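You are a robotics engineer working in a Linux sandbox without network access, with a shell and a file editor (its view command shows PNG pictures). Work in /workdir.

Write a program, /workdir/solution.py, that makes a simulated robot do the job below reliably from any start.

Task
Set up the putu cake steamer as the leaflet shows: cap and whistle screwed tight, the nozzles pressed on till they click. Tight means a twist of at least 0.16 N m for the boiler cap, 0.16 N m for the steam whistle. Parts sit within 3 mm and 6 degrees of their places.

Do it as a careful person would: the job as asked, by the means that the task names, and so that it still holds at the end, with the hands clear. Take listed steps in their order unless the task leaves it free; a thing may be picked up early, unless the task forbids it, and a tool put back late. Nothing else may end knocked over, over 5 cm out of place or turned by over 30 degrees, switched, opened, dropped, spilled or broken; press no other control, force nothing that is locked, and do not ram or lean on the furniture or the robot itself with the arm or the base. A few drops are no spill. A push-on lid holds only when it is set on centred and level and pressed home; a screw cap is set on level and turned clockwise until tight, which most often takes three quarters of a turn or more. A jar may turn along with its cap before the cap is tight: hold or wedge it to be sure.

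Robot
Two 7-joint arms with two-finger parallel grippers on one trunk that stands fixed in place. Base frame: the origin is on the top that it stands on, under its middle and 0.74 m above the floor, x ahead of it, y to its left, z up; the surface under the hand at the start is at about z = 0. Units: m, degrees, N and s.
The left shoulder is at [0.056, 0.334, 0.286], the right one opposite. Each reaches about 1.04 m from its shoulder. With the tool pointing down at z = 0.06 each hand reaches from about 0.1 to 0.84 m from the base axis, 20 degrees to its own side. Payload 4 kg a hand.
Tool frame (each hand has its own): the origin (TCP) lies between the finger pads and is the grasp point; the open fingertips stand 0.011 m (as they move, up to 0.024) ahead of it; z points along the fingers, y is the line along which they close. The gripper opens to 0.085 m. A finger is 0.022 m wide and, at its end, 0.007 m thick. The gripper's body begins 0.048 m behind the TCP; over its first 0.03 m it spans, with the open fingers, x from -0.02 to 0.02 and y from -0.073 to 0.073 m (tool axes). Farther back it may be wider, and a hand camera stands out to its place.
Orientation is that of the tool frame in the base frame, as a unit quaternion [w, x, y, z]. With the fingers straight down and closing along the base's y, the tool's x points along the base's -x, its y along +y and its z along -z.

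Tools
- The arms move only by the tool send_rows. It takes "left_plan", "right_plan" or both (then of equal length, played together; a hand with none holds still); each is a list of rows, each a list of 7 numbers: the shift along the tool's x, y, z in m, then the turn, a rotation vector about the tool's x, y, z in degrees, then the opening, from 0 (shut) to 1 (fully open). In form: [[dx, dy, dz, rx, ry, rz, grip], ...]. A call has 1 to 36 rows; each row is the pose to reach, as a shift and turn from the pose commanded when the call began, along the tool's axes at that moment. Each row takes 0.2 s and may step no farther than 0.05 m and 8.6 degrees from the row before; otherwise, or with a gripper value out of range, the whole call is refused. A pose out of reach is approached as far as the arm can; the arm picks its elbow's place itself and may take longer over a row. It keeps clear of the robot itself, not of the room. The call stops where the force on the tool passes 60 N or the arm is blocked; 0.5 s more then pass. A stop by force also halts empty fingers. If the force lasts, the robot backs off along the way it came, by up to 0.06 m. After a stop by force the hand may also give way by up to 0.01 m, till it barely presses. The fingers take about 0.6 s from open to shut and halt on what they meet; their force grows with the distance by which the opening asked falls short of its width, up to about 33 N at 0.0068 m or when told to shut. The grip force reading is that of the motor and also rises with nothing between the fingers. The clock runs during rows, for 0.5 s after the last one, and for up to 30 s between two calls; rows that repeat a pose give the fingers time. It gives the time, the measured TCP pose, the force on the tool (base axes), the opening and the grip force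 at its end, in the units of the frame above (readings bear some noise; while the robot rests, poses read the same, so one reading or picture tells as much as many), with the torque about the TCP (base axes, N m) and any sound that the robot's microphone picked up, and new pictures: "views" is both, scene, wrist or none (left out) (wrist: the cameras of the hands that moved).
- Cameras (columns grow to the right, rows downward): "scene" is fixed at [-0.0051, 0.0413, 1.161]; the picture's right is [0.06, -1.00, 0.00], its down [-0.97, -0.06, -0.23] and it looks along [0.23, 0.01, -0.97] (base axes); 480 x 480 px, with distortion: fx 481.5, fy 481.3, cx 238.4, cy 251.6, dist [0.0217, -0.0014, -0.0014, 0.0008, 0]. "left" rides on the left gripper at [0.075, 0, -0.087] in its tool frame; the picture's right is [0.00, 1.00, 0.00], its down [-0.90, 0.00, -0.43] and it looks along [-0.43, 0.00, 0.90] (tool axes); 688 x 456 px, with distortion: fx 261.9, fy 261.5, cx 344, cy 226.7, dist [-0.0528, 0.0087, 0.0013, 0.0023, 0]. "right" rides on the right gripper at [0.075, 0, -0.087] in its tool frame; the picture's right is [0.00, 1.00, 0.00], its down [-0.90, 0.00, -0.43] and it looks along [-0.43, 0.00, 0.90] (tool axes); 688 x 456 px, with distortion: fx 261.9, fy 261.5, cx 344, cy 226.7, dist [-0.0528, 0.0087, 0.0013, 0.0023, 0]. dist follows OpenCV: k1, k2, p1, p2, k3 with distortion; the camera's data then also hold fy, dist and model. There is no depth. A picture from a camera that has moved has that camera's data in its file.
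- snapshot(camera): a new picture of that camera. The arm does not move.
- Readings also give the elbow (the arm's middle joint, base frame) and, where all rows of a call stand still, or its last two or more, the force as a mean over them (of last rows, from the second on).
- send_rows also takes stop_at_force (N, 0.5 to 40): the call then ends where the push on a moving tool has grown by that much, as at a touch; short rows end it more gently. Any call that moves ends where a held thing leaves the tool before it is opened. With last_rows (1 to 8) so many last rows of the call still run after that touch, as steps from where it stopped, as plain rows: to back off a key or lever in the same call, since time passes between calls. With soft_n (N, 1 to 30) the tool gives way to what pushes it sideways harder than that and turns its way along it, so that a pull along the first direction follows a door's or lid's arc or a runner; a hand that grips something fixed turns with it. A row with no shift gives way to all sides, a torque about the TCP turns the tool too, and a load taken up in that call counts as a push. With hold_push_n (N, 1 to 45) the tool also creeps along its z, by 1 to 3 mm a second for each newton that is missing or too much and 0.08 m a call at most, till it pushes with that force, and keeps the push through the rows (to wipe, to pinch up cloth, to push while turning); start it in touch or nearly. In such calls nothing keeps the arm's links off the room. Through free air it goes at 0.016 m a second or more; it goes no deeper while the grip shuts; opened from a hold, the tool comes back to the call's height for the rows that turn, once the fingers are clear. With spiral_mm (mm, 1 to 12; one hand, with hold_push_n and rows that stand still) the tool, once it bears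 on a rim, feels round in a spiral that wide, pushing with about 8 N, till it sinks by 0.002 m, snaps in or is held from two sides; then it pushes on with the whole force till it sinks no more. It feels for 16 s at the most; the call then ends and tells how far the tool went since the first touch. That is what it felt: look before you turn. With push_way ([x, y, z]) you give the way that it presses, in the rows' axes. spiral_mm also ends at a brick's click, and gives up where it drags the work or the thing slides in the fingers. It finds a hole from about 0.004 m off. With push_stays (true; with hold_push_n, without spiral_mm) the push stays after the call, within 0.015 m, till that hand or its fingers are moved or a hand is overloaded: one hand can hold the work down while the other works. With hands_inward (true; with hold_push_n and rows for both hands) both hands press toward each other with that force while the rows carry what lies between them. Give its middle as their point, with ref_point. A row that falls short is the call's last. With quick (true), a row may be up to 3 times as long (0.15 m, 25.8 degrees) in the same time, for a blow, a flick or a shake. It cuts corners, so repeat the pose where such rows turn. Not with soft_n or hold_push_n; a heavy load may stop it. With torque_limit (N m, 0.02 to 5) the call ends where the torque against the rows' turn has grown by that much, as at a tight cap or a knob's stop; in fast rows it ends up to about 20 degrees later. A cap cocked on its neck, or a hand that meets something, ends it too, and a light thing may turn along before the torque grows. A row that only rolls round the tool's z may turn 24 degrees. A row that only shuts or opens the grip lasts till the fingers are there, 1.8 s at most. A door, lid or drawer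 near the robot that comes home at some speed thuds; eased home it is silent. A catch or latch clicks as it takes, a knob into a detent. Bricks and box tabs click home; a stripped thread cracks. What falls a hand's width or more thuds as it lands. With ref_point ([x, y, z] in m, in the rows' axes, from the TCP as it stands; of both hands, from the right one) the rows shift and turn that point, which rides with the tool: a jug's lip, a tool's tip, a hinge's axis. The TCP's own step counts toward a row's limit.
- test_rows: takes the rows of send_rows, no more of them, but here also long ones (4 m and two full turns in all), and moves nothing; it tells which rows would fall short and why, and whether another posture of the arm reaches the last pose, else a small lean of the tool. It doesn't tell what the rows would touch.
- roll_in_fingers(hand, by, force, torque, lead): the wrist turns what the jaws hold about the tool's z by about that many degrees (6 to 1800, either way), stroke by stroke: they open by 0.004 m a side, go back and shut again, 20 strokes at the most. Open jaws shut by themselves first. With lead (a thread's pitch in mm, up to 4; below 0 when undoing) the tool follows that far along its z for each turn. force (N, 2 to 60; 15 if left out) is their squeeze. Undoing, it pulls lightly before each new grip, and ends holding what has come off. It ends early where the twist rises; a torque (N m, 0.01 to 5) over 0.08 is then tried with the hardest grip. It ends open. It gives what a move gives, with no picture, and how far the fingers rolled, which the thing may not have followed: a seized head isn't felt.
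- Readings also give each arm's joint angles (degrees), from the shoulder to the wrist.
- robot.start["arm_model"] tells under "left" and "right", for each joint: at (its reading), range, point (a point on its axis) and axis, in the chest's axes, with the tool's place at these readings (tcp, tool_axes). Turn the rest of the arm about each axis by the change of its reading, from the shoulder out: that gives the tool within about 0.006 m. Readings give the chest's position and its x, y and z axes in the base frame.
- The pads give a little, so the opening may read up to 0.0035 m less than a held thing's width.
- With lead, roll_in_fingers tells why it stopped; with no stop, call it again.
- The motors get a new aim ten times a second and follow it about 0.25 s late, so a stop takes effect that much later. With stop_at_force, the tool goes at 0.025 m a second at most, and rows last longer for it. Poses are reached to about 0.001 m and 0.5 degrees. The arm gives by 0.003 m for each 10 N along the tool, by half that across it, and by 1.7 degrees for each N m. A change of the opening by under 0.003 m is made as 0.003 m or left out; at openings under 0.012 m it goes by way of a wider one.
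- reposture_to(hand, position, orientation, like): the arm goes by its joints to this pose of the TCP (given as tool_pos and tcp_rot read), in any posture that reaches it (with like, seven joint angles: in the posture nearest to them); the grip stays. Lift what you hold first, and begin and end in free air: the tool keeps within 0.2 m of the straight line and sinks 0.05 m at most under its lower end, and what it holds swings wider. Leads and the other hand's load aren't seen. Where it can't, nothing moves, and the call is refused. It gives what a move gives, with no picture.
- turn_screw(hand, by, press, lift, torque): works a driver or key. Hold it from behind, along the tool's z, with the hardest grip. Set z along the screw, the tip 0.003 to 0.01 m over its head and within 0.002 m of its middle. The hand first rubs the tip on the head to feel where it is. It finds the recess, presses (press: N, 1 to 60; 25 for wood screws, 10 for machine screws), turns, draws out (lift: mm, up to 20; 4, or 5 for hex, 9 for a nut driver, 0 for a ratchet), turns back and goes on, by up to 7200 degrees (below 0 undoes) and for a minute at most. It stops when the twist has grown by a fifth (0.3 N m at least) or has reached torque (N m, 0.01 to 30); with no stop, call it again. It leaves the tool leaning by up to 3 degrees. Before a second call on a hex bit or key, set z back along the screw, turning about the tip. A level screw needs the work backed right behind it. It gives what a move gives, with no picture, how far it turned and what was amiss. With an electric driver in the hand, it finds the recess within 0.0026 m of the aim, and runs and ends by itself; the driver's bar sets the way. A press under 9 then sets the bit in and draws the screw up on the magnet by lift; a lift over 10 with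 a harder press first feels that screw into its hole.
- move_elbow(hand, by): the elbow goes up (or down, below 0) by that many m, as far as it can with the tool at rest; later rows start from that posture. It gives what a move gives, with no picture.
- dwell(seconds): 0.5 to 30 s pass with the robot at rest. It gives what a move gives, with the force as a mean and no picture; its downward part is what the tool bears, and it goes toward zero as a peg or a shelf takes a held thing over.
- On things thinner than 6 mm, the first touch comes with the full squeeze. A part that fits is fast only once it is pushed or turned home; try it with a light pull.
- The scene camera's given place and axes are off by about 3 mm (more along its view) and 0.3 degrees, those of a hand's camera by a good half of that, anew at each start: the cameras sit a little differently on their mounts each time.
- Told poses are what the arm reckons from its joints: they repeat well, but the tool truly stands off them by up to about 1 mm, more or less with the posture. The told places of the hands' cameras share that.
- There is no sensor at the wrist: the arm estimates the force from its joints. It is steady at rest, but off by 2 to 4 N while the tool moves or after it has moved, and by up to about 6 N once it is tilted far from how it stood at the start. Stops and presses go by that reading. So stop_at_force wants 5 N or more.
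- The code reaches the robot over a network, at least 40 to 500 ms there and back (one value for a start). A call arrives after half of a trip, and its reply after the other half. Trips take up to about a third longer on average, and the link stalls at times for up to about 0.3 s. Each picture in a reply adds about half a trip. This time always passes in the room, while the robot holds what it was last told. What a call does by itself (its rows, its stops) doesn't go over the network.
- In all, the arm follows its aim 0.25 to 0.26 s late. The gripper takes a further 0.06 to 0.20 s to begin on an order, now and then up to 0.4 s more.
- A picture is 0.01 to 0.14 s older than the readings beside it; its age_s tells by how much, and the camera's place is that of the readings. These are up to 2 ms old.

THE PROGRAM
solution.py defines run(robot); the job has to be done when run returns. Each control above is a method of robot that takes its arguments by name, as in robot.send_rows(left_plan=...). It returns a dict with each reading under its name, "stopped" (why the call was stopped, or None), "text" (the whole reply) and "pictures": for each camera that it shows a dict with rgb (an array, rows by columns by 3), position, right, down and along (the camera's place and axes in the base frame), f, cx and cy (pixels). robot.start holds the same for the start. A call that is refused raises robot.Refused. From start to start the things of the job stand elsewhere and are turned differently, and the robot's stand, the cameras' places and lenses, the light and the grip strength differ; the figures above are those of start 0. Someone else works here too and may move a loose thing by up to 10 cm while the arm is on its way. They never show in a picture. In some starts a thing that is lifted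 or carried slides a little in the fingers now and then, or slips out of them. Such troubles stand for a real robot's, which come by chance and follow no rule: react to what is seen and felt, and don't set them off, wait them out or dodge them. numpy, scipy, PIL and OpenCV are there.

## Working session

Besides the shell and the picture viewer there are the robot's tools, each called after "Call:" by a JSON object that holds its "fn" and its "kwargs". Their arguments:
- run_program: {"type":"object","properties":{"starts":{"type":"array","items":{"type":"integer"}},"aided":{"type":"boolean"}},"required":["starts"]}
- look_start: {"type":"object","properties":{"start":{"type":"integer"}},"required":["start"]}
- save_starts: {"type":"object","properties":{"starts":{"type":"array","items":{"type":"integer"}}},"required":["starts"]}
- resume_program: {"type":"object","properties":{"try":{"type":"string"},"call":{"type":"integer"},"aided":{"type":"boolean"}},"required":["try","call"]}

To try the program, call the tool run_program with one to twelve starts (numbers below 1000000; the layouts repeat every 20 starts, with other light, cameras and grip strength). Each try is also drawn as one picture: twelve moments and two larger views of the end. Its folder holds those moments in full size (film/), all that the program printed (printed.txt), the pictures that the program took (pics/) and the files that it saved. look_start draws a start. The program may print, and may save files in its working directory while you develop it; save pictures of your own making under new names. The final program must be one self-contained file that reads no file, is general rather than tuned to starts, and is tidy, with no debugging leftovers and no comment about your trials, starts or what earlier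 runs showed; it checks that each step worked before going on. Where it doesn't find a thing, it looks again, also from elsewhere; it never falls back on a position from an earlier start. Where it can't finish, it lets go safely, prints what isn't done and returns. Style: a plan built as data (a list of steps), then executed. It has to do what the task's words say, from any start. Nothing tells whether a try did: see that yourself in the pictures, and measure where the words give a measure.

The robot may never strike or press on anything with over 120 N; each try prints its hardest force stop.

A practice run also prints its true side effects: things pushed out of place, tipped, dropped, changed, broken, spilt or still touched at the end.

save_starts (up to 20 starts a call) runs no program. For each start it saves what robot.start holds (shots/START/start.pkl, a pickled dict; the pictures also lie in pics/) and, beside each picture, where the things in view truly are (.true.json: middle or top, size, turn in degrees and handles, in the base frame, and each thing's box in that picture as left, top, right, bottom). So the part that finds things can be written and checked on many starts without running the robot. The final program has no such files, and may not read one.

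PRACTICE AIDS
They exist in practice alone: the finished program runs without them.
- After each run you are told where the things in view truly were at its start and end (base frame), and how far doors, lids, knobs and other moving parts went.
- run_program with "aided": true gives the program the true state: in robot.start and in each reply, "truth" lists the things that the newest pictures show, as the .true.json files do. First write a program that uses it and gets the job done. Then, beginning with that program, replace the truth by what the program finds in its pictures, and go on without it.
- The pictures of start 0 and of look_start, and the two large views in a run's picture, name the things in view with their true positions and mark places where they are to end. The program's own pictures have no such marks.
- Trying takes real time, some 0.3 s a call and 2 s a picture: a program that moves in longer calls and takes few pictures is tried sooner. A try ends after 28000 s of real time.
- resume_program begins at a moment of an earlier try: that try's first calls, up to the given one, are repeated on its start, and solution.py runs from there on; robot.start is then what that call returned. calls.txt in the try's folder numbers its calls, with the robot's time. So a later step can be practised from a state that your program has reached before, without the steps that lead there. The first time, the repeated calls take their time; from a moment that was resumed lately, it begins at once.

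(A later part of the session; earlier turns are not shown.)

```bash
cd /workdir/dev; cat m3_shapes.py m4_arm.py
```

```text
# ---------------------------------------------------------------- the things of the job

class Solid:
    """A solid of revolution about its z axis, given by its profile of (radius, height) in mm."""

    def __init__(self, profile, bore=0.0, marks=(), faint=()):
        self.profile, self.bore = np.array(profile) / 1000, bore / 1000
        self.height, self.radius = self.profile[-1, 1], self.profile[:, 0].max()
        rings = [r for r in profile if r not in faint] + list(marks)
        self.rings = np.array(rings + ([(bore, 0), (bore, profile[-1][1])] if bore else [])) / 1000
        self.drums = []
        for (r0, z0), (r1, z1) in zip(self.profile, self.profile[1:]):
            if z1 > z0 and self.drums and self.drums[-1][0] == max(r0, r1):
                self.drums[-1][2] = z1
            elif z1 > z0:
                self.drums.append([max(r0, r1), z0, z1])

    def radius_at(self, z):
        heights = self.profile[:, 1] + 1e-7 * np.arange(len(self.profile))
        return np.interp(z, heights, self.profile[:, 0], left=0, right=0)

    def distance(self, points):
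        r, z = np.hypot(points[..., 0], points[..., 1]), points[..., 2]
        return np.min([outside(r - radius, np.maximum(low - z, z - high)) for radius, low, high in self.drums], 0)

    def blocks(self, points, eye):
        """Which points the solid hides from the eye."""
        steps = np.geomspace(0.001, 0.09, 22)[:, None]
        along = points[:, None] + unit(eye - points)[:, None] * steps
        r, z = np.hypot(along[..., 0], along[..., 1]), along[..., 2]
        solid = np.minimum(self.radius_at(z - 2e-4), self.radius_at(z + 2e-4))
        return ((r < solid - 1e-4) & (r > self.bore * 1.01 - 1e-9)).any(1)

    def edges(self, eye):
        """Points and tangents of the rims and outlines that the eye sees."""
        points, tangents = [], []
        for r, z in self.rings:
            a = np.linspace(0, 2 * np.pi, int(10 + r * 2000), endpoint=False)
            points.append(np.c_[r * np.cos(a), r * np.sin(a), np.full_like(a, z)])
            tangents.append(np.c_[-np.sin(a), np.cos(a), 0 * a])
        for (r0, z0), (r1, z1) in zip(self.profile, self.profile[1:]):
            if r0 == r1 and np.hypot(*eye[:2]) > 1.2 * r0:
                z = np.linspace(z0, z1, int((z1 - z0) / 0.0025) + 3)[1:-1]
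                for side in (-1, 1):
                    a = np.arctan2(eye[1], eye[0]) + side * np.arccos(r0 / np.hypot(*eye[:2]))
                    points.append(np.c_[r0 * np.cos(a) + 0 * z, r0 * np.sin(a) + 0 * z, z])
                    tangents.append(np.tile(UP, (len(z), 1)))
        points, tangents = np.vstack(points), np.vstack(tangents)
        shown = ~self.blocks(points, eye)
        return points[shown], tangents[shown]

    def skin(self, eye):
        """Points spread evenly over the outer faces that are turned to the eye."""
        outline = np.vstack([[self.bore, 0], self.profile, [self.bore, self.height]])
        sides = np.diff(outline, axis=0)
        run = np.r_[0, np.cumsum(np.linalg.norm(sides, axis=1) * (outline[1:, 0] + outline[:-1, 0]) + 1e-9)]
        at, a = (np.arange(400) + 0.5) / 400 * run[-1], np.arange(400) * 2.39996
        r, z = np.interp(at, run, outline[:, 0]), np.interp(at, run, outline[:, 1])
        dr, dz = unit(sides)[np.searchsorted(run, at) - 1].T
        points, normals = np.c_[r * np.cos(a), r * np.sin(a), z], np.c_[dz * np.cos(a), dz * np.sin(a), -dr]
        points = points[(unit(eye - points) * normals).sum(1) > 0.45]
        return points[~self.blocks(points, eye)]


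class Box:
    """A box between two corners."""

    def __init__(self, low, high):
        self.middle, self.half = np.add(low, high) / 2, np.subtract(high, low) / 2

    def distance(self, points):
        return outside(*np.moveaxis(np.abs(points - self.middle) - self.half, -1, 0))


def outside(*overshoots):
    """The signed distance from a shape, given how far a point overshoots each of its square bounds."""
    return np.sqrt(sum(np.maximum(o, 0) ** 2 for o in overshoots)) + np.minimum(np.max(overshoots, 0), 0)


def rectangle(half_x, half_y, z, corner):
    """The straight sides of a level rectangle with rounded corners."""
    x, y = half_x - corner, half_y - corner
    sides = [[(-x, s * half_y, z), (x, s * half_y, z)] for s in (-1, 1)]
    return np.array(sides + [[(s * half_x, -y, z), (s * half_x, y, z)] for s in (-1, 1)])


@dataclass(eq=False)
class Kind:
    """A kind of part: how it looks, how it can come to rest, and where the fingers take it."""
    name: str
    solid: Solid
    hues: tuple         # bounds of its hue (0 is yellow, 90 red); none for bare steel
    rests: tuple        # tilts of its axis at rest; it is laid out in the first
    grip: tuple         # height on its axis, and how far the fingertips reach beyond that
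    lying_grip: tuple


BRASS = (-12, 24)
TUBE = Solid([(21, 0), (21, 75)], bore=16)
CAP = Kind("boiler cap", Solid([(20, 0), (21.5, 1.5), (21.5, 14.5), (19.5, 16.5)], faint=[(20, 0)]),
           (40, 110), (0, 90, 180), (0.008, 0.004), (0.008, 0.008))
WHISTLE = Kind("steam whistle", Solid([(14, 0), (14, 17), (7.5, 20), (7.5, 67), (4.5, 70)],
                                      marks=[(7.5, 37.3), (7.5, 40.5)]),
               BRASS, (97, 0), (0.009, 0.005), (0.036, 0.007))
NOZZLE = Kind("steam nozzle", Solid([(13, 0), (13, 15), (23.5, 15), (23.5, 22), (2.7, 22), (2.7, 36)],
                                    faint=[(13, 15), (2.7, 22)]),
              BRASS, (0, 55, 146), (0.0185, 0.0075), (0.0185, 0.007))
DISC = Kind("sieve disc", Solid([(15, 0), (15, 9), (13, 11)], bore=3.7, faint=[(13, 11)]),
            (), (0, 90, 180), (0.0045, 0.003), (0.0055, 0.006))
GREEN_TUBE = Kind("green tube", TUBE, (-45, -3), (0, 90), (0.055, 0.014), (0.05, 0.009))
YELLOW_TUBE = Kind("yellow tube", TUBE, (0, 27), (0, 90), (0.055, 0.014), (0.05, 0.009))

BOILER_TOP = 0.115
BOILER_BOXES = [Box((-0.128, -0.085, 0), (0.128, 0.085, BOILER_TOP)), Box((-0.12, -0.095, 0), (0.12, 0.095, 0.02))]
BOILER_RIM = Outline(rectangle(0.127, 0.084, 0.112, 0.008), 0.012)
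NECK = Solid([(16, 0), (16, 18.5), (14, 20)], faint=[(16, 0)])
STUD = Solid([(11, 0), (11, 4), (4.8, 4), (4.8, 13.6), (3.9, 14.5)], faint=[(4.8, 4), (4.8, 13.6)])
STUB = Solid([(4.8, 0), (4.8, 10.2), (3.1, 11.7)], faint=[(4.8, 10.2)])
# What stands on the boiler's top, and where in the boiler's own axes.
SOCKETS = {"neck": (NECK, (-0.075, 0.045)), "stud": (STUD, (0.075, 0.045)),
           "stub 1": (STUB, (-0.093, -0.042)), "stub 2": (STUB, (-0.031, -0.042)),
           "stub 3": (STUB, (0.031, -0.042)), "stub 4": (STUB, (0.093, -0.042))}

TRAY_FLOOR, TRAY_HALF = 0.004, np.array([0.135, 0.15])
TRAY_RIM = Outline(np.vstack([rectangle(*TRAY_HALF - inset, 0.013, 0.02) for inset in (0.0005, 0.005)]), 0.02)
TRAY_WALLS = [Box((*(s * TRAY_HALF - 0.007 * (s > 0)), 0), (*(e * TRAY_HALF + 0.007 * (e < 0)), 0.018))
              for s, e in np.array([[(-1, -1), (-1, 1)], [(1, -1), (1, 1)], [(-1, -1), (1, -1)], [(-1, 1), (1, 1)]])]
LEAFLET_SLOPE = turn([0, 1, 0], 26.8)
LEAFLET_BOARD = Box((0, -0.21, 0), (0.15, 0.21, 0.297))
LEAFLET_RIM = Outline(np.array([[(0, -0.21, 0), (0, 0.21, 0)]] + [[(0, y, 0), (0, y, 0.29)] for y in (-0.21, 0.21)]),
                      0.024)


@dataclass(eq=False)
class Thing:
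    """A part with the middle of its base and its axis, in the base frame or in a tool's."""
    kind: Kind
    origin: np.ndarray
    axis: np.ndarray

    @property
    def middle(self):
        return self.origin + self.axis * self.kind.solid.height / 2

    @property
    def tilt(self):
        return angle_between(self.axis, UP)

    @property
    def stands(self):
        return not 25 < self.tilt < 160

    @property
    def grip(self):
        return self.kind.grip if self.stands else self.kind.lying_grip

    @property
    def body(self):
        return self.kind.solid, self.origin, turn_between(UP, self.axis)

    @property
    def lowest(self):
        r, z = self.kind.solid.profile.T
        return self.origin[2] + np.min(z * self.axis[2] - r * np.hypot(*self.axis[:2]))

    def nudged(self, values):
        """The thing shifted by the first three values and turned about its middle by the others."""
        axis = turn(values[3:], 1) @ self.axis
        return Thing(self.kind, self.middle + values[:3] - axis * self.kind.solid.height / 2, axis)

    def overlaps(self, other):
        return np.linalg.norm(self.middle - other.middle) < self.kind.solid.radius + other.kind.solid.radius - 0.004

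    def carried(self, position, frame):
        return Thing(self.kind, position + frame @ self.origin, frame @ self.axis)

    def seen_from(self, position, frame):
        return Thing(self.kind, (self.origin - position) @ frame, self.axis @ frame)


def resting(kind, place, tilt, heading=0.0):
    """A part that rests on the given place, with its middle over it."""
    axis = turn(UP, heading) @ turn([0, 1, 0], tilt) @ UP
    thing = Thing(kind, np.asarray(place, float) - axis * kind.solid.height / 2, axis)
    return Thing(kind, thing.origin + UP * (place[2] - thing.lowest), axis)



# ---------------------------------------------------------------- the arms' kinematics and bulk

# Balls that cover the upright arm: (joints before it, height over the shoulder, sideways, radius).
ARM_BALLS = np.array(
    [(0, z, 0, 0.05) for z in (-0.26, -0.21, -0.16)]
    + [(1, -0.09, 0, 0.055), (1, 0, -0.03, 0.055), (1, 0, 0.03, 0.055)]
    + [(2, z, 0, 0.06) for z in (0.08, 0.14, 0.2)] + [(3, z, 0, 0.06) for z in (0.27, 0.34)]
    + [(3, 0.42, -0.03, 0.055), (3, 0.42, 0.03, 0.055)]
    + [(4, z, 0, 0.052) for z in (0.5, 0.56, 0.62)] + [(5, 0.68, 0, 0.048)]
    + [(5, 0.735, -0.02, 0.045), (5, 0.735, 0.02, 0.045), (6, 0.79, 0, 0.046), (6, 0.84, 0, 0.042)])
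COLUMN_BALLS = 6
ELBOW_SWINGS = (0, -20, 20, -42, 42)


def hand_balls(gap):
    """Balls (x, y, z, radius) in the tool frame that cover the gripper and its cameras."""
    tip, balls = fingertip(gap), []
    for side in (-1, 1):
        pad = side * (gap / 2 + 0.0035)
        balls += [(x, pad, tip - back, 0.0036) for x in (-0.0075, 0, 0.0075)
                  for back in (0.0036, 0.011, 0.019)]
        balls += [(x, pad + side * 0.006, tip - back, 0.009) for x in (-0.004, 0.004)
                  for back in (0.026, 0.036)]
        knuckle = np.array([pad + side * 0.014, tip - 0.048])
        for y, z in np.linspace(knuckle, [side * (0.05 + 0.06 * gap), -0.085], 3):
            balls += [(x, y, z, 0.014) for x in (-0.007, 0.007)]
    balls += [(0, y, -0.068, 0.021) for y in (-0.02, 0, 0.02)]
    balls += [(0, 0, -0.105, 0.042), (0, 0, -0.14, 0.044), (0, 0, -0.175, 0.042)]
    balls += [(0.08, 0, -0.098, 0.028), (0.055, 0, -0.115, 0.022)]
    balls += [(0.055, y, -0.158, 0.028) for y in (-0.028, 0, 0.028)]
    return np.array(balls)


def axis_turns(axis, radians):
    k = np.cross(np.eye(3), axis)
    return np.eye(3) + np.sin(radians)[:, None, None] * k + (1 - np.cos(radians))[:, None, None] * (k @ k)


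class Kinematics:
    """A 7-joint arm; joint angles are in radians, in arrays with one posture to a row."""

    def __init__(self, model, chest):
        self.points = np.array(model["point"]) + chest
        self.axes = unit(np.array(model["axis"]))
        self.tcp, self.tool = np.array(model["tcp"]) + chest, np.array(model["tool_axes"]).T
        self.limits = np.radians(model["range"]).T
        upright = self.forward(-np.radians([model["at"]]))
        self.tcp, self.tool, self.points, self.axes = (a[0] for a in upright[:4])
        self.shoulder = np.array([*self.points[0, :2], self.points[1, 2]])
        self.sense = np.sign(self.axes[:, 1] + self.axes[:, 2])
        self.upper, self.fore = np.diff(self.points[[1, 3, 5], 2])
        self.wrist_to_tcp = self.tcp[2] - self.points[5, 2]

    def forward(self, q):
        """TCP, tool axes, the joints' points and axes, and the centres of the arm's balls."""
        frame, shift = np.tile(np.eye(3), (len(q), 1, 1)), np.zeros((len(q), 3))
        frames, shifts = [frame], [shift]
        for point, axis, angle in zip(self.points, self.axes, q.T):
            step = axis_turns(axis, angle)
            shift = shift + np.einsum("nij,nj->ni", frame, point - step @ point)
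            frame = frame @ step
            frames.append(frame)
            shifts.append(shift)
        frames, shifts = np.stack(frames, 1), np.stack(shifts, 1)
        link = ARM_BALLS[:, 0].astype(int)
        rest = np.array([*self.points[0, :2], self.points[1, 2]]) + ARM_BALLS[:, [0, 2, 1]] * [0, 1, 1]
        return (frame @ self.tcp + shift, frame @ self.tool,
                np.einsum("nkij,kj->nki", frames[:, :7], self.points) + shifts[:, :7],
                np.einsum("nkij,kj->nki", frames[:, :7], self.axes),
                np.einsum("nkij,kj->nki", frames[:, link], rest) + shifts[:, link])

    def follow(self, q, position, frame, rounds=4):
        """The postures nearest to q that reach the poses, and which of them do so within range."""
        q = q.copy()
        for _ in range(rounds):
            at, axes, points, joint_axes, _ = self.forward(q)
            miss = np.hstack([position - at, Rotation.from_matrix(frame @ axes.transpose(0, 2, 1)).as_rotvec()])
            jac = np.concatenate([np.cross(joint_axes, at[:, None] - points), joint_axes], 2)
            step = (jac @ np.linalg.solve(jac.transpose(0, 2, 1) @ jac + 1e-5 * np.eye(6), miss[..., None]))[..., 0]
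            q += step / np.maximum(1, np.abs(step).max(1, keepdims=True) / 0.3)
        return q, (np.linalg.norm(miss[:, :3], axis=1) < 0.002) & self.in_range(q)

    def in_range(self, q):
        spare = np.radians([6, 6, 6, 2.5, 6, 4, 6])
        within = ((q > self.limits[0] + spare) & (q < self.limits[1] - spare)).all(1)
        return within & (q[:, 3] > 0.35) & (np.abs(q[:, 5]) > 0.3)

    def awkwardness(self, q):
        """A cost that grows as the elbow swings out and as joints near the ends of their ranges."""
        to_end = np.minimum(q - self.limits[0], self.limits[1] - q)
        return 0.6 * q[:, 2] ** 2 + 3 * np.exp(-to_end / np.radians([8, 8, 8, 3, 8, 4, 8])).sum(1)

    def postures(self, positions, frames):
        """Elbow-up postures that reach the poses, and the index of the pose that each one reaches."""
        which = np.repeat(np.arange(len(positions)), len(ELBOW_SWINGS))
        reach = positions[which] - frames[which, :, 2] * self.wrist_to_tcp - self.shoulder
        bend = np.clip(((reach ** 2).sum(1) - self.upper ** 2 - self.fore ** 2) / (2 * self.upper * self.fore), -1, 1)
        q4, q3 = np.arccos(bend), np.tile(np.radians(ELBOW_SWINGS), len(positions))
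        ahead, aside = self.fore * np.sin(q4) * np.cos(q3), self.fore * np.sin(q4) * np.sin(q3)
        out = np.sqrt(np.maximum((reach[:, :2] ** 2).sum(1) - aside ** 2, 1e-6))
        q2 = np.arctan2(out, reach[:, 2]) - np.arctan2(ahead, self.upper + self.fore * bend)
        q1 = np.arctan2(reach[:, 1], reach[:, 0]) - np.arctan2(aside, out)
        forearm = Rotation.from_euler("ZYZ", np.c_[q1, q2, q3]).as_matrix() @ axis_turns([0, 1, 0], q4)
        w = forearm.transpose(0, 2, 1) @ frames[which] @ self.tool.T
        q5, q6 = np.arctan2(w[:, 1, 2], w[:, 0, 2]), np.arccos(np.clip(w[:, 2, 2], -1, 1))
        q7 = np.arctan2(w[:, 2, 1], -w[:, 2, 0])
        q = np.vstack([np.c_[q1, q2, q3, q4, q5, q6, q7], np.c_[q1, q2, q3, q4, q5 + np.pi, -q6, q7 + np.pi]])
        q, which = wrap(q * self.sense), np.tile(which, 2)
        near = (np.abs(q[:, 4]) < np.radians(110)) & self.in_range(q * 0.98)
        if not near.any():
            return q[near], which[near]
        q, good = self.follow(q[near], positions[which[near]], frames[which[near]], 3)
        return q[good], which[near][good]


def ball_distance(points, balls):
    flat = points.reshape(-1, 3)
    return (spatial.distance.cdist(flat, balls[:, :3]) - balls[:, 3]).min(1).reshape(points.shape[:-1])
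```

```bash
cd /workdir/dev; cat m5_room.py
```

```text
# ---------------------------------------------------------------- what is known of the room

LEVEL = np.eye(3)
NOWHERE = np.zeros(3)
CAMERA_POST = Box((-0.3, -0.075, 0), (0.065, 0.075, 0.14)), Box((-0.4, -0.05, 0), (0.04, 0.05, 1.2))


def wall_body(normal, offset):
    return Box((offset, -2, 0), (offset + 1, 2, 2)), NOWHERE, turn_between([1.0, 0, 0], normal)


class Room:
    """Everything that an arm must keep clear of, as bodies: (shape, origin, frame)."""

    def __init__(self):
        self.boiler = None              # its origin and frame, once it is found
        self.trays = []                 # origin and frame of each
        self.loose = []                 # parts that lie about
        self.stacks = {socket: [] for socket in SOCKETS}    # the fitted parts: (kind, height)
        # Until they are seen, the walls and the leaflet are taken to stand right beside the work.
        self.walls = {"left": wall_body([0, 1.0, 0], 0.47), "back": wall_body([1.0, 0, 0], 0.66)}
        self.leaflet = LEAFLET_BOARD, np.array([0.42, 0.3, 0]), LEAFLET_SLOPE

    def on_boiler(self, x, y, z):
        return self.boiler[0] + self.boiler[1] @ [x, y, z]

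    def fittings(self, socket, boiler=None):
        """The bodies at one socket of the boiler, from the lowest up."""
        origin, frame = boiler or self.boiler
        solid, place = SOCKETS[socket]
        layers = [(solid, BOILER_TOP)] + [(kind.solid, height) for kind, height in self.stacks[socket]]
        return [(shape, origin + frame @ [*place, height], frame) for shape, height in layers]

    def top(self, *sockets):
        """The height of the tallest body at these sockets, or at any."""
        return max(origin[2] + shape.height for socket in sockets or SOCKETS for shape, origin, _ in self.fittings(socket))

    def bodies(self, without=()):
        bodies = [self.leaflet, *self.walls.values()] + [(box, NOWHERE, LEVEL) for box in CAMERA_POST]
        bodies += [(wall, *tray) for tray in self.trays for wall in TRAY_WALLS]
        bodies += [thing.body for thing in self.loose if thing not in without]
        if self.boiler is None:
            return bodies + [(Box((0, -0.35, 0), (0.6, 0.35, 0.2)), NOWHERE, LEVEL)]
        bodies += [(box, *self.boiler) for box in BOILER_BOXES]
        return bodies + [body for socket in SOCKETS if socket not in without for body in self.fittings(socket)]

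    def distance(self, points, without=()):
        """How far the points are from the nearest body; the table itself is left out."""
        return body_distance(points, self.bodies(without))

    def has_space(self, thing):
        """Whether the thing could be there without being inside something else."""
        others = [body for body in self.bodies() if body[0] not in TRAY_WALLS]
        return body_distance(thing.middle + UP * 0.003, others) > min(thing.kind.solid.radius, 0.012) / 2

    def floor(self, point):
        """The height of what a part at this point would rest on."""
        if self.boiler and (np.abs((point - self.boiler[0]) @ self.boiler[1]) < BOILER_BOXES[0].half)[:2].all():
            return BOILER_TOP
        on_tray = any((np.abs((point - origin) @ frame)[:2] < TRAY_HALF).all() for origin, frame in self.trays)
        return TRAY_FLOOR if on_tray else 0.0

    def catching_tray(self, thing):
        """The tray whose rim runs through the thing's foot, or None."""
        for origin, frame in self.trays:
            foot = (thing.origin + thing.axis * 0.005 - origin) @ frame
            from_rim = abs(outside(*np.abs(foot[:2]) - TRAY_HALF + 0.02) - 0.017)
            if from_rim < thing.kind.solid.radius_at(0.005) - 0.002 and thing.lowest < 0.016:
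                return origin, frame
        return None

    def hider(self, without=(), extra=()):
        """A test of which points the room's bodies hide from a view."""
        bodies = self.bodies(without) + list(extra)
        return lambda view, points: hidden_by(bodies, view, points)


def body_distance(points, bodies):
    return np.min([shape.distance((points - origin) @ frame) for shape, origin, frame in bodies], 0)


def hidden_by(bodies, view, points):
    if not bodies:
        return np.zeros(len(points), bool)
    shares = np.linspace(0.15, 0.9, 26)[:, None] ** 2
    return (body_distance(points[:, None] + (view.eye - points)[:, None] * shares, bodies) < -0.0005).any(1)


# ---------------------------------------------------------------- finding things in pictures

MAP_STEP, MAP_MIDDLE = 0.002, np.array([0.34, 0.04, 0.0])
MAP = (MAP_MIDDLE + grid(MAP_STEP, 0.44, 0.72, 0)).reshape(441, 721, 3)
MAP_TURNS = 8
BOILER_SUPPORT, LIKENESS = 0.3, 0.33


def hue_and_depth(colours):
    """The hue (0 is yellow, 90 red) and how far from grey each colour is, whatever its brightness."""
    red, green, blue = np.moveaxis(np.log(colours + 4), -1, 0)
    return np.degrees(np.arctan2(red - green, green - blue)), np.hypot(red - green, green - blue)


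def edge_maps(view, height, widest=52):
    """Over a level plane: the evidence of edges in each direction, and where the view shows the plane."""
    points = MAP + UP * height
    seen = np.linalg.norm((points - view.eye)[..., :2], axis=2) < (view.eye[2] - height) * np.tan(np.radians(widest))
    seen[seen] = view.sees(points[seen])
    pixels = view.project(points[seen])
    along_x, along_y = (view.project(points[seen] + step) - pixels for step in 1e-4 * LEVEL[:2])
    maps = np.zeros((MAP_TURNS + 1, *seen.shape), np.float32)
    for i, a in enumerate(np.arange(MAP_TURNS) * np.pi / MAP_TURNS):
        along = unit(along_x * np.cos(a) + along_y * np.sin(a))
        maps[i][seen] = view.evidence(pixels, along[:, ::-1] * [-1, 1])
    maps[-1] = seen
    return maps


def match(maps, points, tangents, least_seen):
    """For each place on the map: the mean evidence along a flat pattern of edges laid there."""
    offsets = np.round(points[:, :2] / MAP_STEP).astype(int)
    turns = np.round(np.arctan2(tangents[:, 1], tangents[:, 0]) / np.pi * MAP_TURNS).astype(int) % MAP_TURNS
    x, y, width, height = cv2.boundingRect((maps[-1] > 0).astype(np.uint8))
    pad = np.abs(offsets).max()
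    padded = np.pad(maps[:, y:y + height, x:x + width], ((0, 0), (pad, pad), (pad, pad)))
    evidence, seen = np.zeros((2, height, width), np.float32)
    for (i, j), k in zip(offsets + pad, turns):
        evidence += padded[k, i:i + height, j:j + width]
        seen += padded[-1, i:i + height, j:j + width]
    scores = np.zeros(maps.shape[1:], np.float32)
    scores[y:y + height, x:x + width] = evidence / np.maximum(seen, least_seen * len(points))
    return scores


def best_matches(maps, pattern, headings, least_seen, count, apart):
    """The places and headings at which the pattern fits the map best, with their scores."""
    points, tangents = pattern
    scores = np.array([match(maps, points @ turn(UP, a).T, tangents @ turn(UP, a).T, least_seen) for a in headings])
    best = scores.max(0)
    peaks = np.argwhere((best == ndimage.maximum_filter(best, int(apart / MAP_STEP))) & (best > 0.1))
    peaks = peaks[np.argsort(-best[tuple(peaks.T)])[:count]]
    return [(MAP[i, j], headings[scores[:, i, j].argmax()], best[i, j]) for i, j in peaks]


def fit_pose(views, bodies, origin, frame, spread, **options):
    """Fits the level shift, the rise and the turn of an upright rig; bodies(origin, frame) lists its shapes."""
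    def pose(values):
        return origin + values[:3], turn(UP, values[3]) @ frame

    fit = fit_edges(views, lambda values, _: bodies(*pose(values)), spread, **options)
    return pose(fit.values), fit


def fit_thing(views, thing, spread, hidden=None, reaches=(2.5, 2, 1.5)):
    fit = fit_edges(views, lambda values, _: [thing.nudged(values).body], spread, reaches=reaches, hidden=hidden)
    return thing.nudged(fit.values), fit


def colour_share(view, thing, hidden):
    """How much of what the view shows of the thing has its kind's colour, and how much it shows."""
    solid, origin, frame = thing.body
    points = origin + solid.skin((view.eye - origin) @ frame) @ frame.T
    shown = view.sees(points) & ~hidden(view, points)
    if not shown.any():
        return 0.0, 0.0
    (hue, depth), hues = hue_and_depth(view.colours(points[shown])), thing.kind.hues
    right = (depth - 0.1) / 0.22 * (hue > hues[0]) * (hue < hues[1]) if hues else (0.55 - depth) / 0.2
    return float(np.clip(right, 0, 1).mean()), float(shown.mean())


def glimpses(view, room, kind, tilt, floor):
    """Places where the view seems to show a part of this kind at rest with this tilt: (score, thing)."""
    solid, origin, frame = resting(kind, UP * floor, tilt).body
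    points, tangents = solid.edges((UP * 100 - origin) @ frame)
    points, tangents = origin + points @ frame.T, tangents @ frame.T
    flat = np.abs(tangents[:, 2]) < 0.7
    if tilt % 180 == 0:
        flat &= points[:, 2] > np.median(points[:, 2]) - 0.004
    maps = edge_maps(view, np.median(points[flat, 2]))
    headings = np.arange(0, 360, 12) if tilt % 180 else [0]
    hidden = room.hider()
    for place, heading, score in best_matches(maps, (points[flat], tangents[flat]), headings, 0.8, 40, 0.012):
        under = room.floor(place)
        thing = resting(kind, place + UP * under, tilt, heading)
        if score > 0.3 and abs(under - floor) < 0.01 and room.has_space(thing):
            colour, shown = colour_share(view, thing, hidden)
            if colour > 0.35 and shown > 0.5:
                yield score * colour, thing


def shows(view, thing, hidden):
    return angle_between(view.eye - thing.middle, UP) < 52 and colour_share(view, thing, hidden)[1] > 0.5


def examine(views, thing, hidden, spread=(0.002, 0.002, 0.001, 1.5, 1.5, 4), search=0.005, expected=False):
    """Fits the thing in the views that show it well; gives it back with its likeness, from 0 to 1.

    Where the thing is expected to be there, its colour counts for less, as shade changes it.
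    """
    views = [view for view in views if shows(view, thing, hidden)]
    if not views:
        return thing, 0.0
    guesses = []
    for heading in (0,) if thing.stands else (-6, 0, 6):
        turned = thing.nudged(np.r_[NOWHERE, UP * heading])
        shift, score = best_shift(views, lambda _: [turned.body], grid(0.001, search, search, 0), hidden)
        guesses.append((score, turned.nudged(np.r_[shift, NOWHERE])))
    thing, fit = fit_thing(views, max(guesses, key=lambda guess: guess[0])[1], spread, hidden)
    colour = np.mean([colour_share(view, thing, hidden)[0] for view in views])
    return thing, fit.support * (0.75 + 0.25 * colour if expected else colour)


def find_parts(views, room, kind, tilts, floors=(0.002,)):
    """The parts of one kind that the views show and the room doesn't hold yet, the likeliest first."""
    found, hidden = [], room.hider()
    for tilt, floor in product(tilts, floors):
        seen, tried = [glimpse for view in views for glimpse in glimpses(view, room, kind, tilt, floor)], []
        for _, thing in sorted(seen, key=lambda glimpse: -glimpse[0]):
            if len(tried) < 12 and all(np.linalg.norm(thing.origin - other.origin) > 0.008 for other in tried):
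                tried.append(thing)
        found += [examine(views, thing, hidden) for thing in tried]
    parts = []
    for thing, likeness in sorted(found, key=lambda f: -f[1]):
        if likeness > LIKENESS and not any(thing.overlaps(other) for other in parts):
            parts.append(thing)
    return parts


def boiler_marks(room, origin, frame):
    """The topmost body at each socket of a boiler that stands so."""
    return [room.fittings(socket, (origin, frame))[-1] for socket in SOCKETS]


def fit_boiler(views, room, origin, frame, hidden=None):
    """The boiler's pose near the given one, by what stands on its top, and how well that fits."""
    shift, _ = best_shift(views, lambda _: boiler_marks(room, origin, frame), grid(0.001, 0.006, 0.006, 0), hidden)
    return fit_pose(views, lambda o, f: boiler_marks(room, o, f), (origin + shift) * [1, 1, 0], frame,
                    [0.002, 0.002, 0.0002, 0.8], hidden=hidden)


def find_boiler(views, room):
    """The boiler's origin and frame, or None."""
    maps = sum(edge_maps(view, BOILER_RIM.points[0, 2]) for view in views)
    pattern, best, best_pose = (BOILER_RIM.points, BOILER_RIM.tangents), BOILER_SUPPORT, None
    for place, heading, _ in best_matches(maps, pattern, np.arange(0, 180, 3), 0.7, 5, 0.03):
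        (origin, frame), _ = fit_pose(views, lambda o, f: [(BOILER_RIM, o, f)], place, turn(UP, heading),
                                      [0.004, 0.004, 0.0005, 2])
        for way_round in (0, 180):
            pose, fit = fit_boiler(views, room, origin, turn(UP, way_round) @ frame)
            whole = sum(len(shape.edges(UP)[0]) for shape, _, _ in boiler_marks(room, *pose))
            score = fit.support * min(1.0, fit.count / (0.8 * whole))
            if score > best:
                best, best_pose = score, pose
    return best_pose


def find_trays(views, room):
    maps = sum(edge_maps(view, TRAY_RIM.points[0, 2]) for view in views)
    matches = best_matches(maps, (TRAY_RIM.points, TRAY_RIM.tangents), np.arange(-24, 25, 2), 1.0, 2, 0.4)
    return [fit_pose(views, lambda o, f: [(TRAY_RIM, o, f)], place, turn(UP, heading), [0.003, 0.003, 0.0003, 1],
                     hidden=room.hider())[0] for place, heading, score in matches if score > 0.55]


def find_leaflet(views):
    """The body of the leaflet that leans at the back of the table, or None."""
    origins, found = np.array([0.5, 0.25, 0]) + grid(0.004, 0.12, 0.36, 0), []
    for heading in range(-8, 9, 2):
        frame = turn(UP, heading) @ LEAFLET_SLOPE
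        points, tangents = LEAFLET_RIM.points @ frame.T, LEAFLET_RIM.tangents @ frame.T
        total, seen = np.zeros((2, len(origins)))
        for view in views:
            pixels = view.project(points + origins[:, None])
            shown = view.sample(view.open, pixels)
            total += (view.evidence(pixels, view.normals(points + origins.mean(0), tangents)) * shown).sum(1)
            seen += shown.sum(1)
        scores = total / (seen + 20)
        found.append((scores.max(), origins[scores.argmax()], frame))
    score, origin, frame = max(found, key=lambda f: f[0])
    return (LEAFLET_BOARD, origin, frame) if score > 0.5 else None


def find_wall(views, normal, stretch):
    """The body of the green wall at which the table ends in this direction, or None."""
    offsets = np.arange(0.4, 0.9, 0.002)
    points = offsets[:, None, None] * normal + np.linspace(*stretch, 30)[:, None] * normal[[1, 0, 2]]
    green, seen = np.zeros((2, len(offsets)))
    for view in views:
        shown = view.sees(points)
        hue, depth = hue_and_depth(view.colours(points))
        green += (shown & (hue < -12) & (hue > -60) & (depth > 0.8)).sum(1)
        seen += shown.sum(1)
    share = green / np.maximum(seen, 1)
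    step = np.convolve(share, np.r_[np.ones(10), -np.ones(10)] / 10, "valid")
    return wall_body(normal, offsets[step.argmax() + 10] - 0.003) if step.max() > 0.4 else None
```

```bash
cd /workdir/dev; cat m6_hand.py
```

```text
# ---------------------------------------------------------------- moving a hand

# Room wanted on a way through free air: around the arm, around the tool and under the tool;
# and by how much it may fall short of the room at the way's ends.
TRAVEL_MARGINS = (0.04, 0.04, 0.12, 0.002), (0.015, 0.02, 0.09, 0.004), (0.01, 0.01, 0.08, 0.008)
SAME_POSTURE = 0.08
REST_POSTURE = np.radians([0, -22, 0, 108, 0, 94, 150])


@dataclass
class Options:
    """Ways to go along one of several paths: the path's index, the posture at its free end, the cost."""
    which: np.ndarray
    postures: np.ndarray
    costs: np.ndarray


def travel_cost(a, b):
    farthest = np.abs(a - b).max(-1)
    return 0.4 * farthest + 0.6 * (farthest > SAME_POSTURE)


class Hand:
    """One arm with its gripper and camera; its moves are checked against the known room."""

    def __init__(self, name, robot, room):
        self.name, self.robot, self.room = name, robot, room
        self.arm = Kinematics(robot.start["arm_model"][name], np.array(robot.start["chest position"]))
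        self.other, self.mount = None, np.zeros(6)
        self.held = None                # the part in its fingers, in the tool frame
        self.post = None                # the balls that cover it while it has to stay at the work
        self.barred = []                # postures to which it found no way
        self.heard = ""
        self.read(robot.start)
        self.opening = float(np.clip(self.gap / FULL_GAP, 0, 1))

    def read(self, reply):
        self.position = np.array(reply[self.name + "_tool_pos"])
        self.frame = from_quaternion(reply[self.name + "_tcp_rot"])
        self.commanded = self.position, self.frame
        self.posture = np.radians(reply[self.name + "_joint angles"])
        self.gap = reply[self.name + "_finger_gap"]
        self.heard += str(reply.get("heard", ""))
        if self.held and self.gap < 0.008:
            thing, self.held = self.held.carried(self.position, self.frame), None
            raise Dropped(self, thing)
        return reply

    def call(self, control, **arguments):
        try:
            return self.read(getattr(self.robot, control)(**arguments))
        except self.robot.Refused as refusal:
            raise StepFailed(f"the {self.name} arm refused to move: {refusal}") from refusal

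    def look(self):
        return View(self.robot.snapshot(camera=self.name)["pictures"][self.name], self.gap, self.mount)

    def play(self, rows, **options):
        plan = [[*map(float, row), self.opening] for row in rows]
        return self.call("send_rows", **{self.name + "_plan": plan}, views="none", **options)

    def move(self, position, frame=None, step=0.025, **options):
        """Moves the tool along a straight line; tells whether nothing stopped it."""
        start, axes = self.commanded
        frame = axes if frame is None else frame
        row = np.r_[(position - start) @ axes, Rotation.from_matrix(axes.T @ frame).as_rotvec(degrees=True)]
        count = min(int(max(np.linalg.norm(row[:3]) / step, np.linalg.norm(row[3:5]) / 5, abs(row[5]) / 8)) + 1, 35)
        stopped = self.play(np.outer(np.r_[np.arange(1, count + 1) / count, 1], row), **options)["stopped"]
        if not stopped and self.is_at(position):
            self.commanded = position, frame
        return not stopped

    def is_at(self, position):
        return np.linalg.norm(self.position - position) < 0.0014

    def rise(self, by, **options):
        return self.move(self.commanded[0] + UP * by, **options)

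    def line_up(self, position, frame):
        """Moves the tool through free air to a pose, and trims what is left of the error."""
        for _ in range(3):
            if not self.move(position, frame):
                raise StepFailed(f"the {self.name} hand was stopped")
            if self.is_at(position):
                return

    def withdraw(self, gap):
        """Opens the empty fingers and lifts them off whatever is under them."""
        self.set_gap(gap)
        self.rise(np.clip(self.room.top() + 0.05 - self.position[2], 0.02, 0.1))

    def push(self, direction, force, **options):
        return self.play(np.zeros((3, 6)), hold_push_n=force, push_way=(direction @ self.frame).tolist(), **options)

    def set_gap(self, gap):
        opening = float(np.clip(gap / FULL_GAP, 0, 1))
        if opening != self.opening:
            self.opening, commanded = opening, self.commanded
            self.play(np.zeros((1, 6)))
            self.commanded = commanded

    def let_go(self):
        gap, self.held = self.gap + GRIP_PLAY, None
        self.set_gap(gap)

    def tool_balls(self):
        """The balls, in the tool frame, that cover the gripper and what it holds."""
        if self.held is None:
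            return hand_balls(self.gap)
        solid = self.held.kind.solid
        load = [[*(self.held.origin + self.held.axis * z), solid.radius] for z in np.linspace(0, solid.height, 4)]
        return np.vstack([hand_balls(self.gap), load])

    def balls(self, postures, tool_balls):
        """The centres of the arm's balls and of the given balls of the tool frame."""
        position, frame, _, _, arm = self.arm.forward(postures)
        return arm, position[:, None] + tool_balls[:, :3] @ frame.transpose(0, 2, 1)

    def bulk(self, posture=None, gap=None):
        """The balls that cover this arm, as it stands or in another posture."""
        tool = self.tool_balls() if gap is None else hand_balls(gap)
        arm, hand = self.balls((self.posture if posture is None else posture)[None], tool)
        return np.c_[np.vstack([arm[0], hand[0]]), np.r_[ARM_BALLS[:, 3], tool[:, 3]]]

    def options(self, path, gap, without=()):
        """Postures from which the tool can go along paths; path lists their poses, the free end last."""
        tool, bodies = hand_balls(gap), self.room.bodies(without)
        pads = tool[:, 3] < 0.004
        other = self.other.bulk(REST_POSTURE) + [0, 0, 0, 0.04] if self.other.post is None else self.other.post
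        robot = np.vstack([self.bulk()[:COLUMN_BALLS] + [0, 0, 0, 0.006], other])
        risk = np.zeros(len(path[0][0]))
        for positions, frames in path:
            centres = positions[:, None] + tool[:, :3] @ frames.transpose(0, 2, 1)
            centres = centres + np.outer(pads, UP * 0.005)
            clear = np.min([body_distance(centres, bodies), ball_distance(centres, robot),
                            centres[..., 2] + 0.01 * pads], 0) - tool[:, 3]
            risk = np.maximum(risk, hazard(clear[:, pads].min(1), 0.001, 0.002)
                              + hazard(clear[:, ~pads].min(1), 0.002, 0.005))
        which = np.flatnonzero(np.isfinite(risk))
        if len(which) == 0:
            return Options(which, np.empty((0, 7)), np.empty(0))
        postures, index = self.arm.postures(path[0][0][which], path[0][1][which])
        which, strain = which[index], np.zeros(len(index))
        for positions, frames in path:
            if len(which):
                postures, good = self.arm.follow(postures, positions[which], frames[which])
                arm = self.arm.forward(postures)[4][:, COLUMN_BALLS:]
                clear = np.min([body_distance(arm, bodies), ball_distance(arm, other), arm[..., 2]], 0)
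                clear -= ARM_BALLS[COLUMN_BALLS:, 3]
                strain = np.maximum(strain, hazard(clear.min(1), 0.008, 0.012) + self.arm.awkwardness(postures))
                good &= np.isfinite(strain)
                postures, which, strain = postures[good], which[good], strain[good]
        across = np.maximum(-np.sign(self.arm.shoulder[1]) * path[0][0][which, 1], 0)
        return Options(which, postures, risk[which] + strain + (across / 0.2) ** 2)

    def spare(self, postures):
        """The room left in each posture: around the arm, around the tool, and under the tool."""
        balls = self.tool_balls()
        arm, tool = self.balls(postures, balls)
        column = np.c_[arm[0, :COLUMN_BALLS], ARM_BALLS[:COLUMN_BALLS, 3]]
        arm, radii = arm[:, COLUMN_BALLS:], ARM_BALLS[COLUMN_BALLS:, 3]
        other = self.other.bulk() + [0, 0, 0, 0.015]
        around_arm = np.minimum(self.room.distance(arm), ball_distance(arm, other)) - radii
        around_tool = np.minimum(self.room.distance(tool), ball_distance(tool, np.vstack([other, column]))) - balls[:, 3]
        return around_arm.min(1), around_tool.min(1), (tool[..., 2] - balls[:, 3]).min(1)

    def route(self, goal):
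        """The postures to pass on a clear way to the goal, the roomier the better, or None."""
        return next(filter(None, (self.route_with(goal, margins) for margins in TRAVEL_MARGINS)), None)

    def route_with(self, goal, margins):
        ends = np.array([self.posture, goal])
        wanted = np.minimum(margins[:3], np.min(self.spare(ends), axis=1) - margins[3])
        position, frame = self.arm.forward(ends)[:2]
        nodes = list(ends)
        for rise in (0.04, 0.1, 0.18):
            raised, good = self.arm.follow(ends, position + UP * rise, frame, 8)
            nodes += list(raised[good])
        middle = ends.mean(0)
        for (lean, bend), heading in product(np.radians([(10, 100), (-5, 95)]),
                                             (middle[0], 0.6 * np.sign(self.arm.shoulder[1]))):
            wrists = [(0, np.pi - lean - bend, roll) for roll in (*ends[:, 6], middle[6])] + list(ends[:, 4:])
            nodes += [np.r_[heading, lean, 0, bend, wrist] for wrist in wrists]

        def clear(a, b):
            way = np.linspace(a, b, int(np.abs(b - a)[:6].max() / 0.04 + abs(b - a)[6] / 0.15) + 3)
            return (np.min(self.spare(way), axis=1) >= wanted).all()

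        reached, queue = set(), [(0.0, 0.0, [0])]
        while queue:
            _, cost, path = heapq.heappop(queue)
            if path[-1] in reached or (len(path) > 1 and not clear(nodes[path[-2]], nodes[path[-1]])):
                continue
            if path[-1] == 1:
                return [nodes[i] for i in path[1:]]
            reached.add(path[-1])
            for i, node in enumerate(nodes):
                longer = cost + 0.4 + np.abs(node - nodes[path[-1]]).max()
                heapq.heappush(queue, (longer + np.abs(goal - node).max(), longer, path + [i]))
        return None

    def crowds(self, posture):
        """Whether the arm would be close to the other one in this posture."""
        there = self.bulk(posture)
        return (ball_distance(there[:, :3], self.other.bulk()) - there[:, 3]).min() < 0.12

    def travel(self, goal):
        """Goes to a posture through free air; the other arm makes way where it has to."""
        route = None if self.crowds(goal) else self.route(goal)
        if route is None:
            self.other.rest()
            route = self.route(goal)
        self.barred.append(goal)
        self.go_along(route)
        self.barred.pop()

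    def go_along(self, route):
        if route is None:
            raise StepFailed(f"the {self.name} arm has no clear way")
        for posture in route:
            self.swing_to(posture)

    def swing_to(self, posture, halvings=3):
        """Goes to a posture by the joints, in halves where the tool would stray too far for one call."""
        positions, frames = self.arm.forward(np.linspace(self.posture, posture, 12))[:2]
        strays = np.linalg.norm(positions - np.linspace(positions[0], positions[-1], 12), axis=1).max() > 0.15
        sinks = positions[:, 2].min() < positions[[0, -1], 2].min() - 0.035
        if not (halvings and (strays or sinks)):
            try:
                reply = self.read(self.robot.reposture_to(
                    hand=self.name, position=positions[-1].tolist(), orientation=to_quaternion(frames[-1]),
                    like=np.degrees(posture).tolist()))
            except self.robot.Refused as refusal:
                if not halvings:
                    raise StepFailed(f"the {self.name} arm refused to move: {refusal}") from refusal
            else:
                if reply["stopped"] or np.linalg.norm(self.position - positions[-1]) > 0.01:
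                    raise StepFailed(f"the {self.name} arm was stopped on its way")
                self.commanded = positions[-1], frames[-1]
                return
        for goal in ((self.posture + posture) / 2, posture):
            self.swing_to(goal, halvings - 1)

    def rest(self, may_wait=True):
        """Folds the arm up over its own column, out of the other arm's way, once that has left the place."""
        posture = np.r_[REST_POSTURE[:6], np.clip(self.posture[6], -REST_POSTURE[6], REST_POSTURE[6])]
        if self.post is None and np.abs(posture - self.posture).max() > 0.2:
            if may_wait and self.crowds(posture):
                self.other.rest(may_wait=False)
            self.go_along(self.route(posture))


def hazard(clearance, least, fade):
    """The cost of passing something so closely."""
    return np.where(clearance > least, 4 * np.exp((least - np.maximum(clearance, least)) / fade), np.inf)
```

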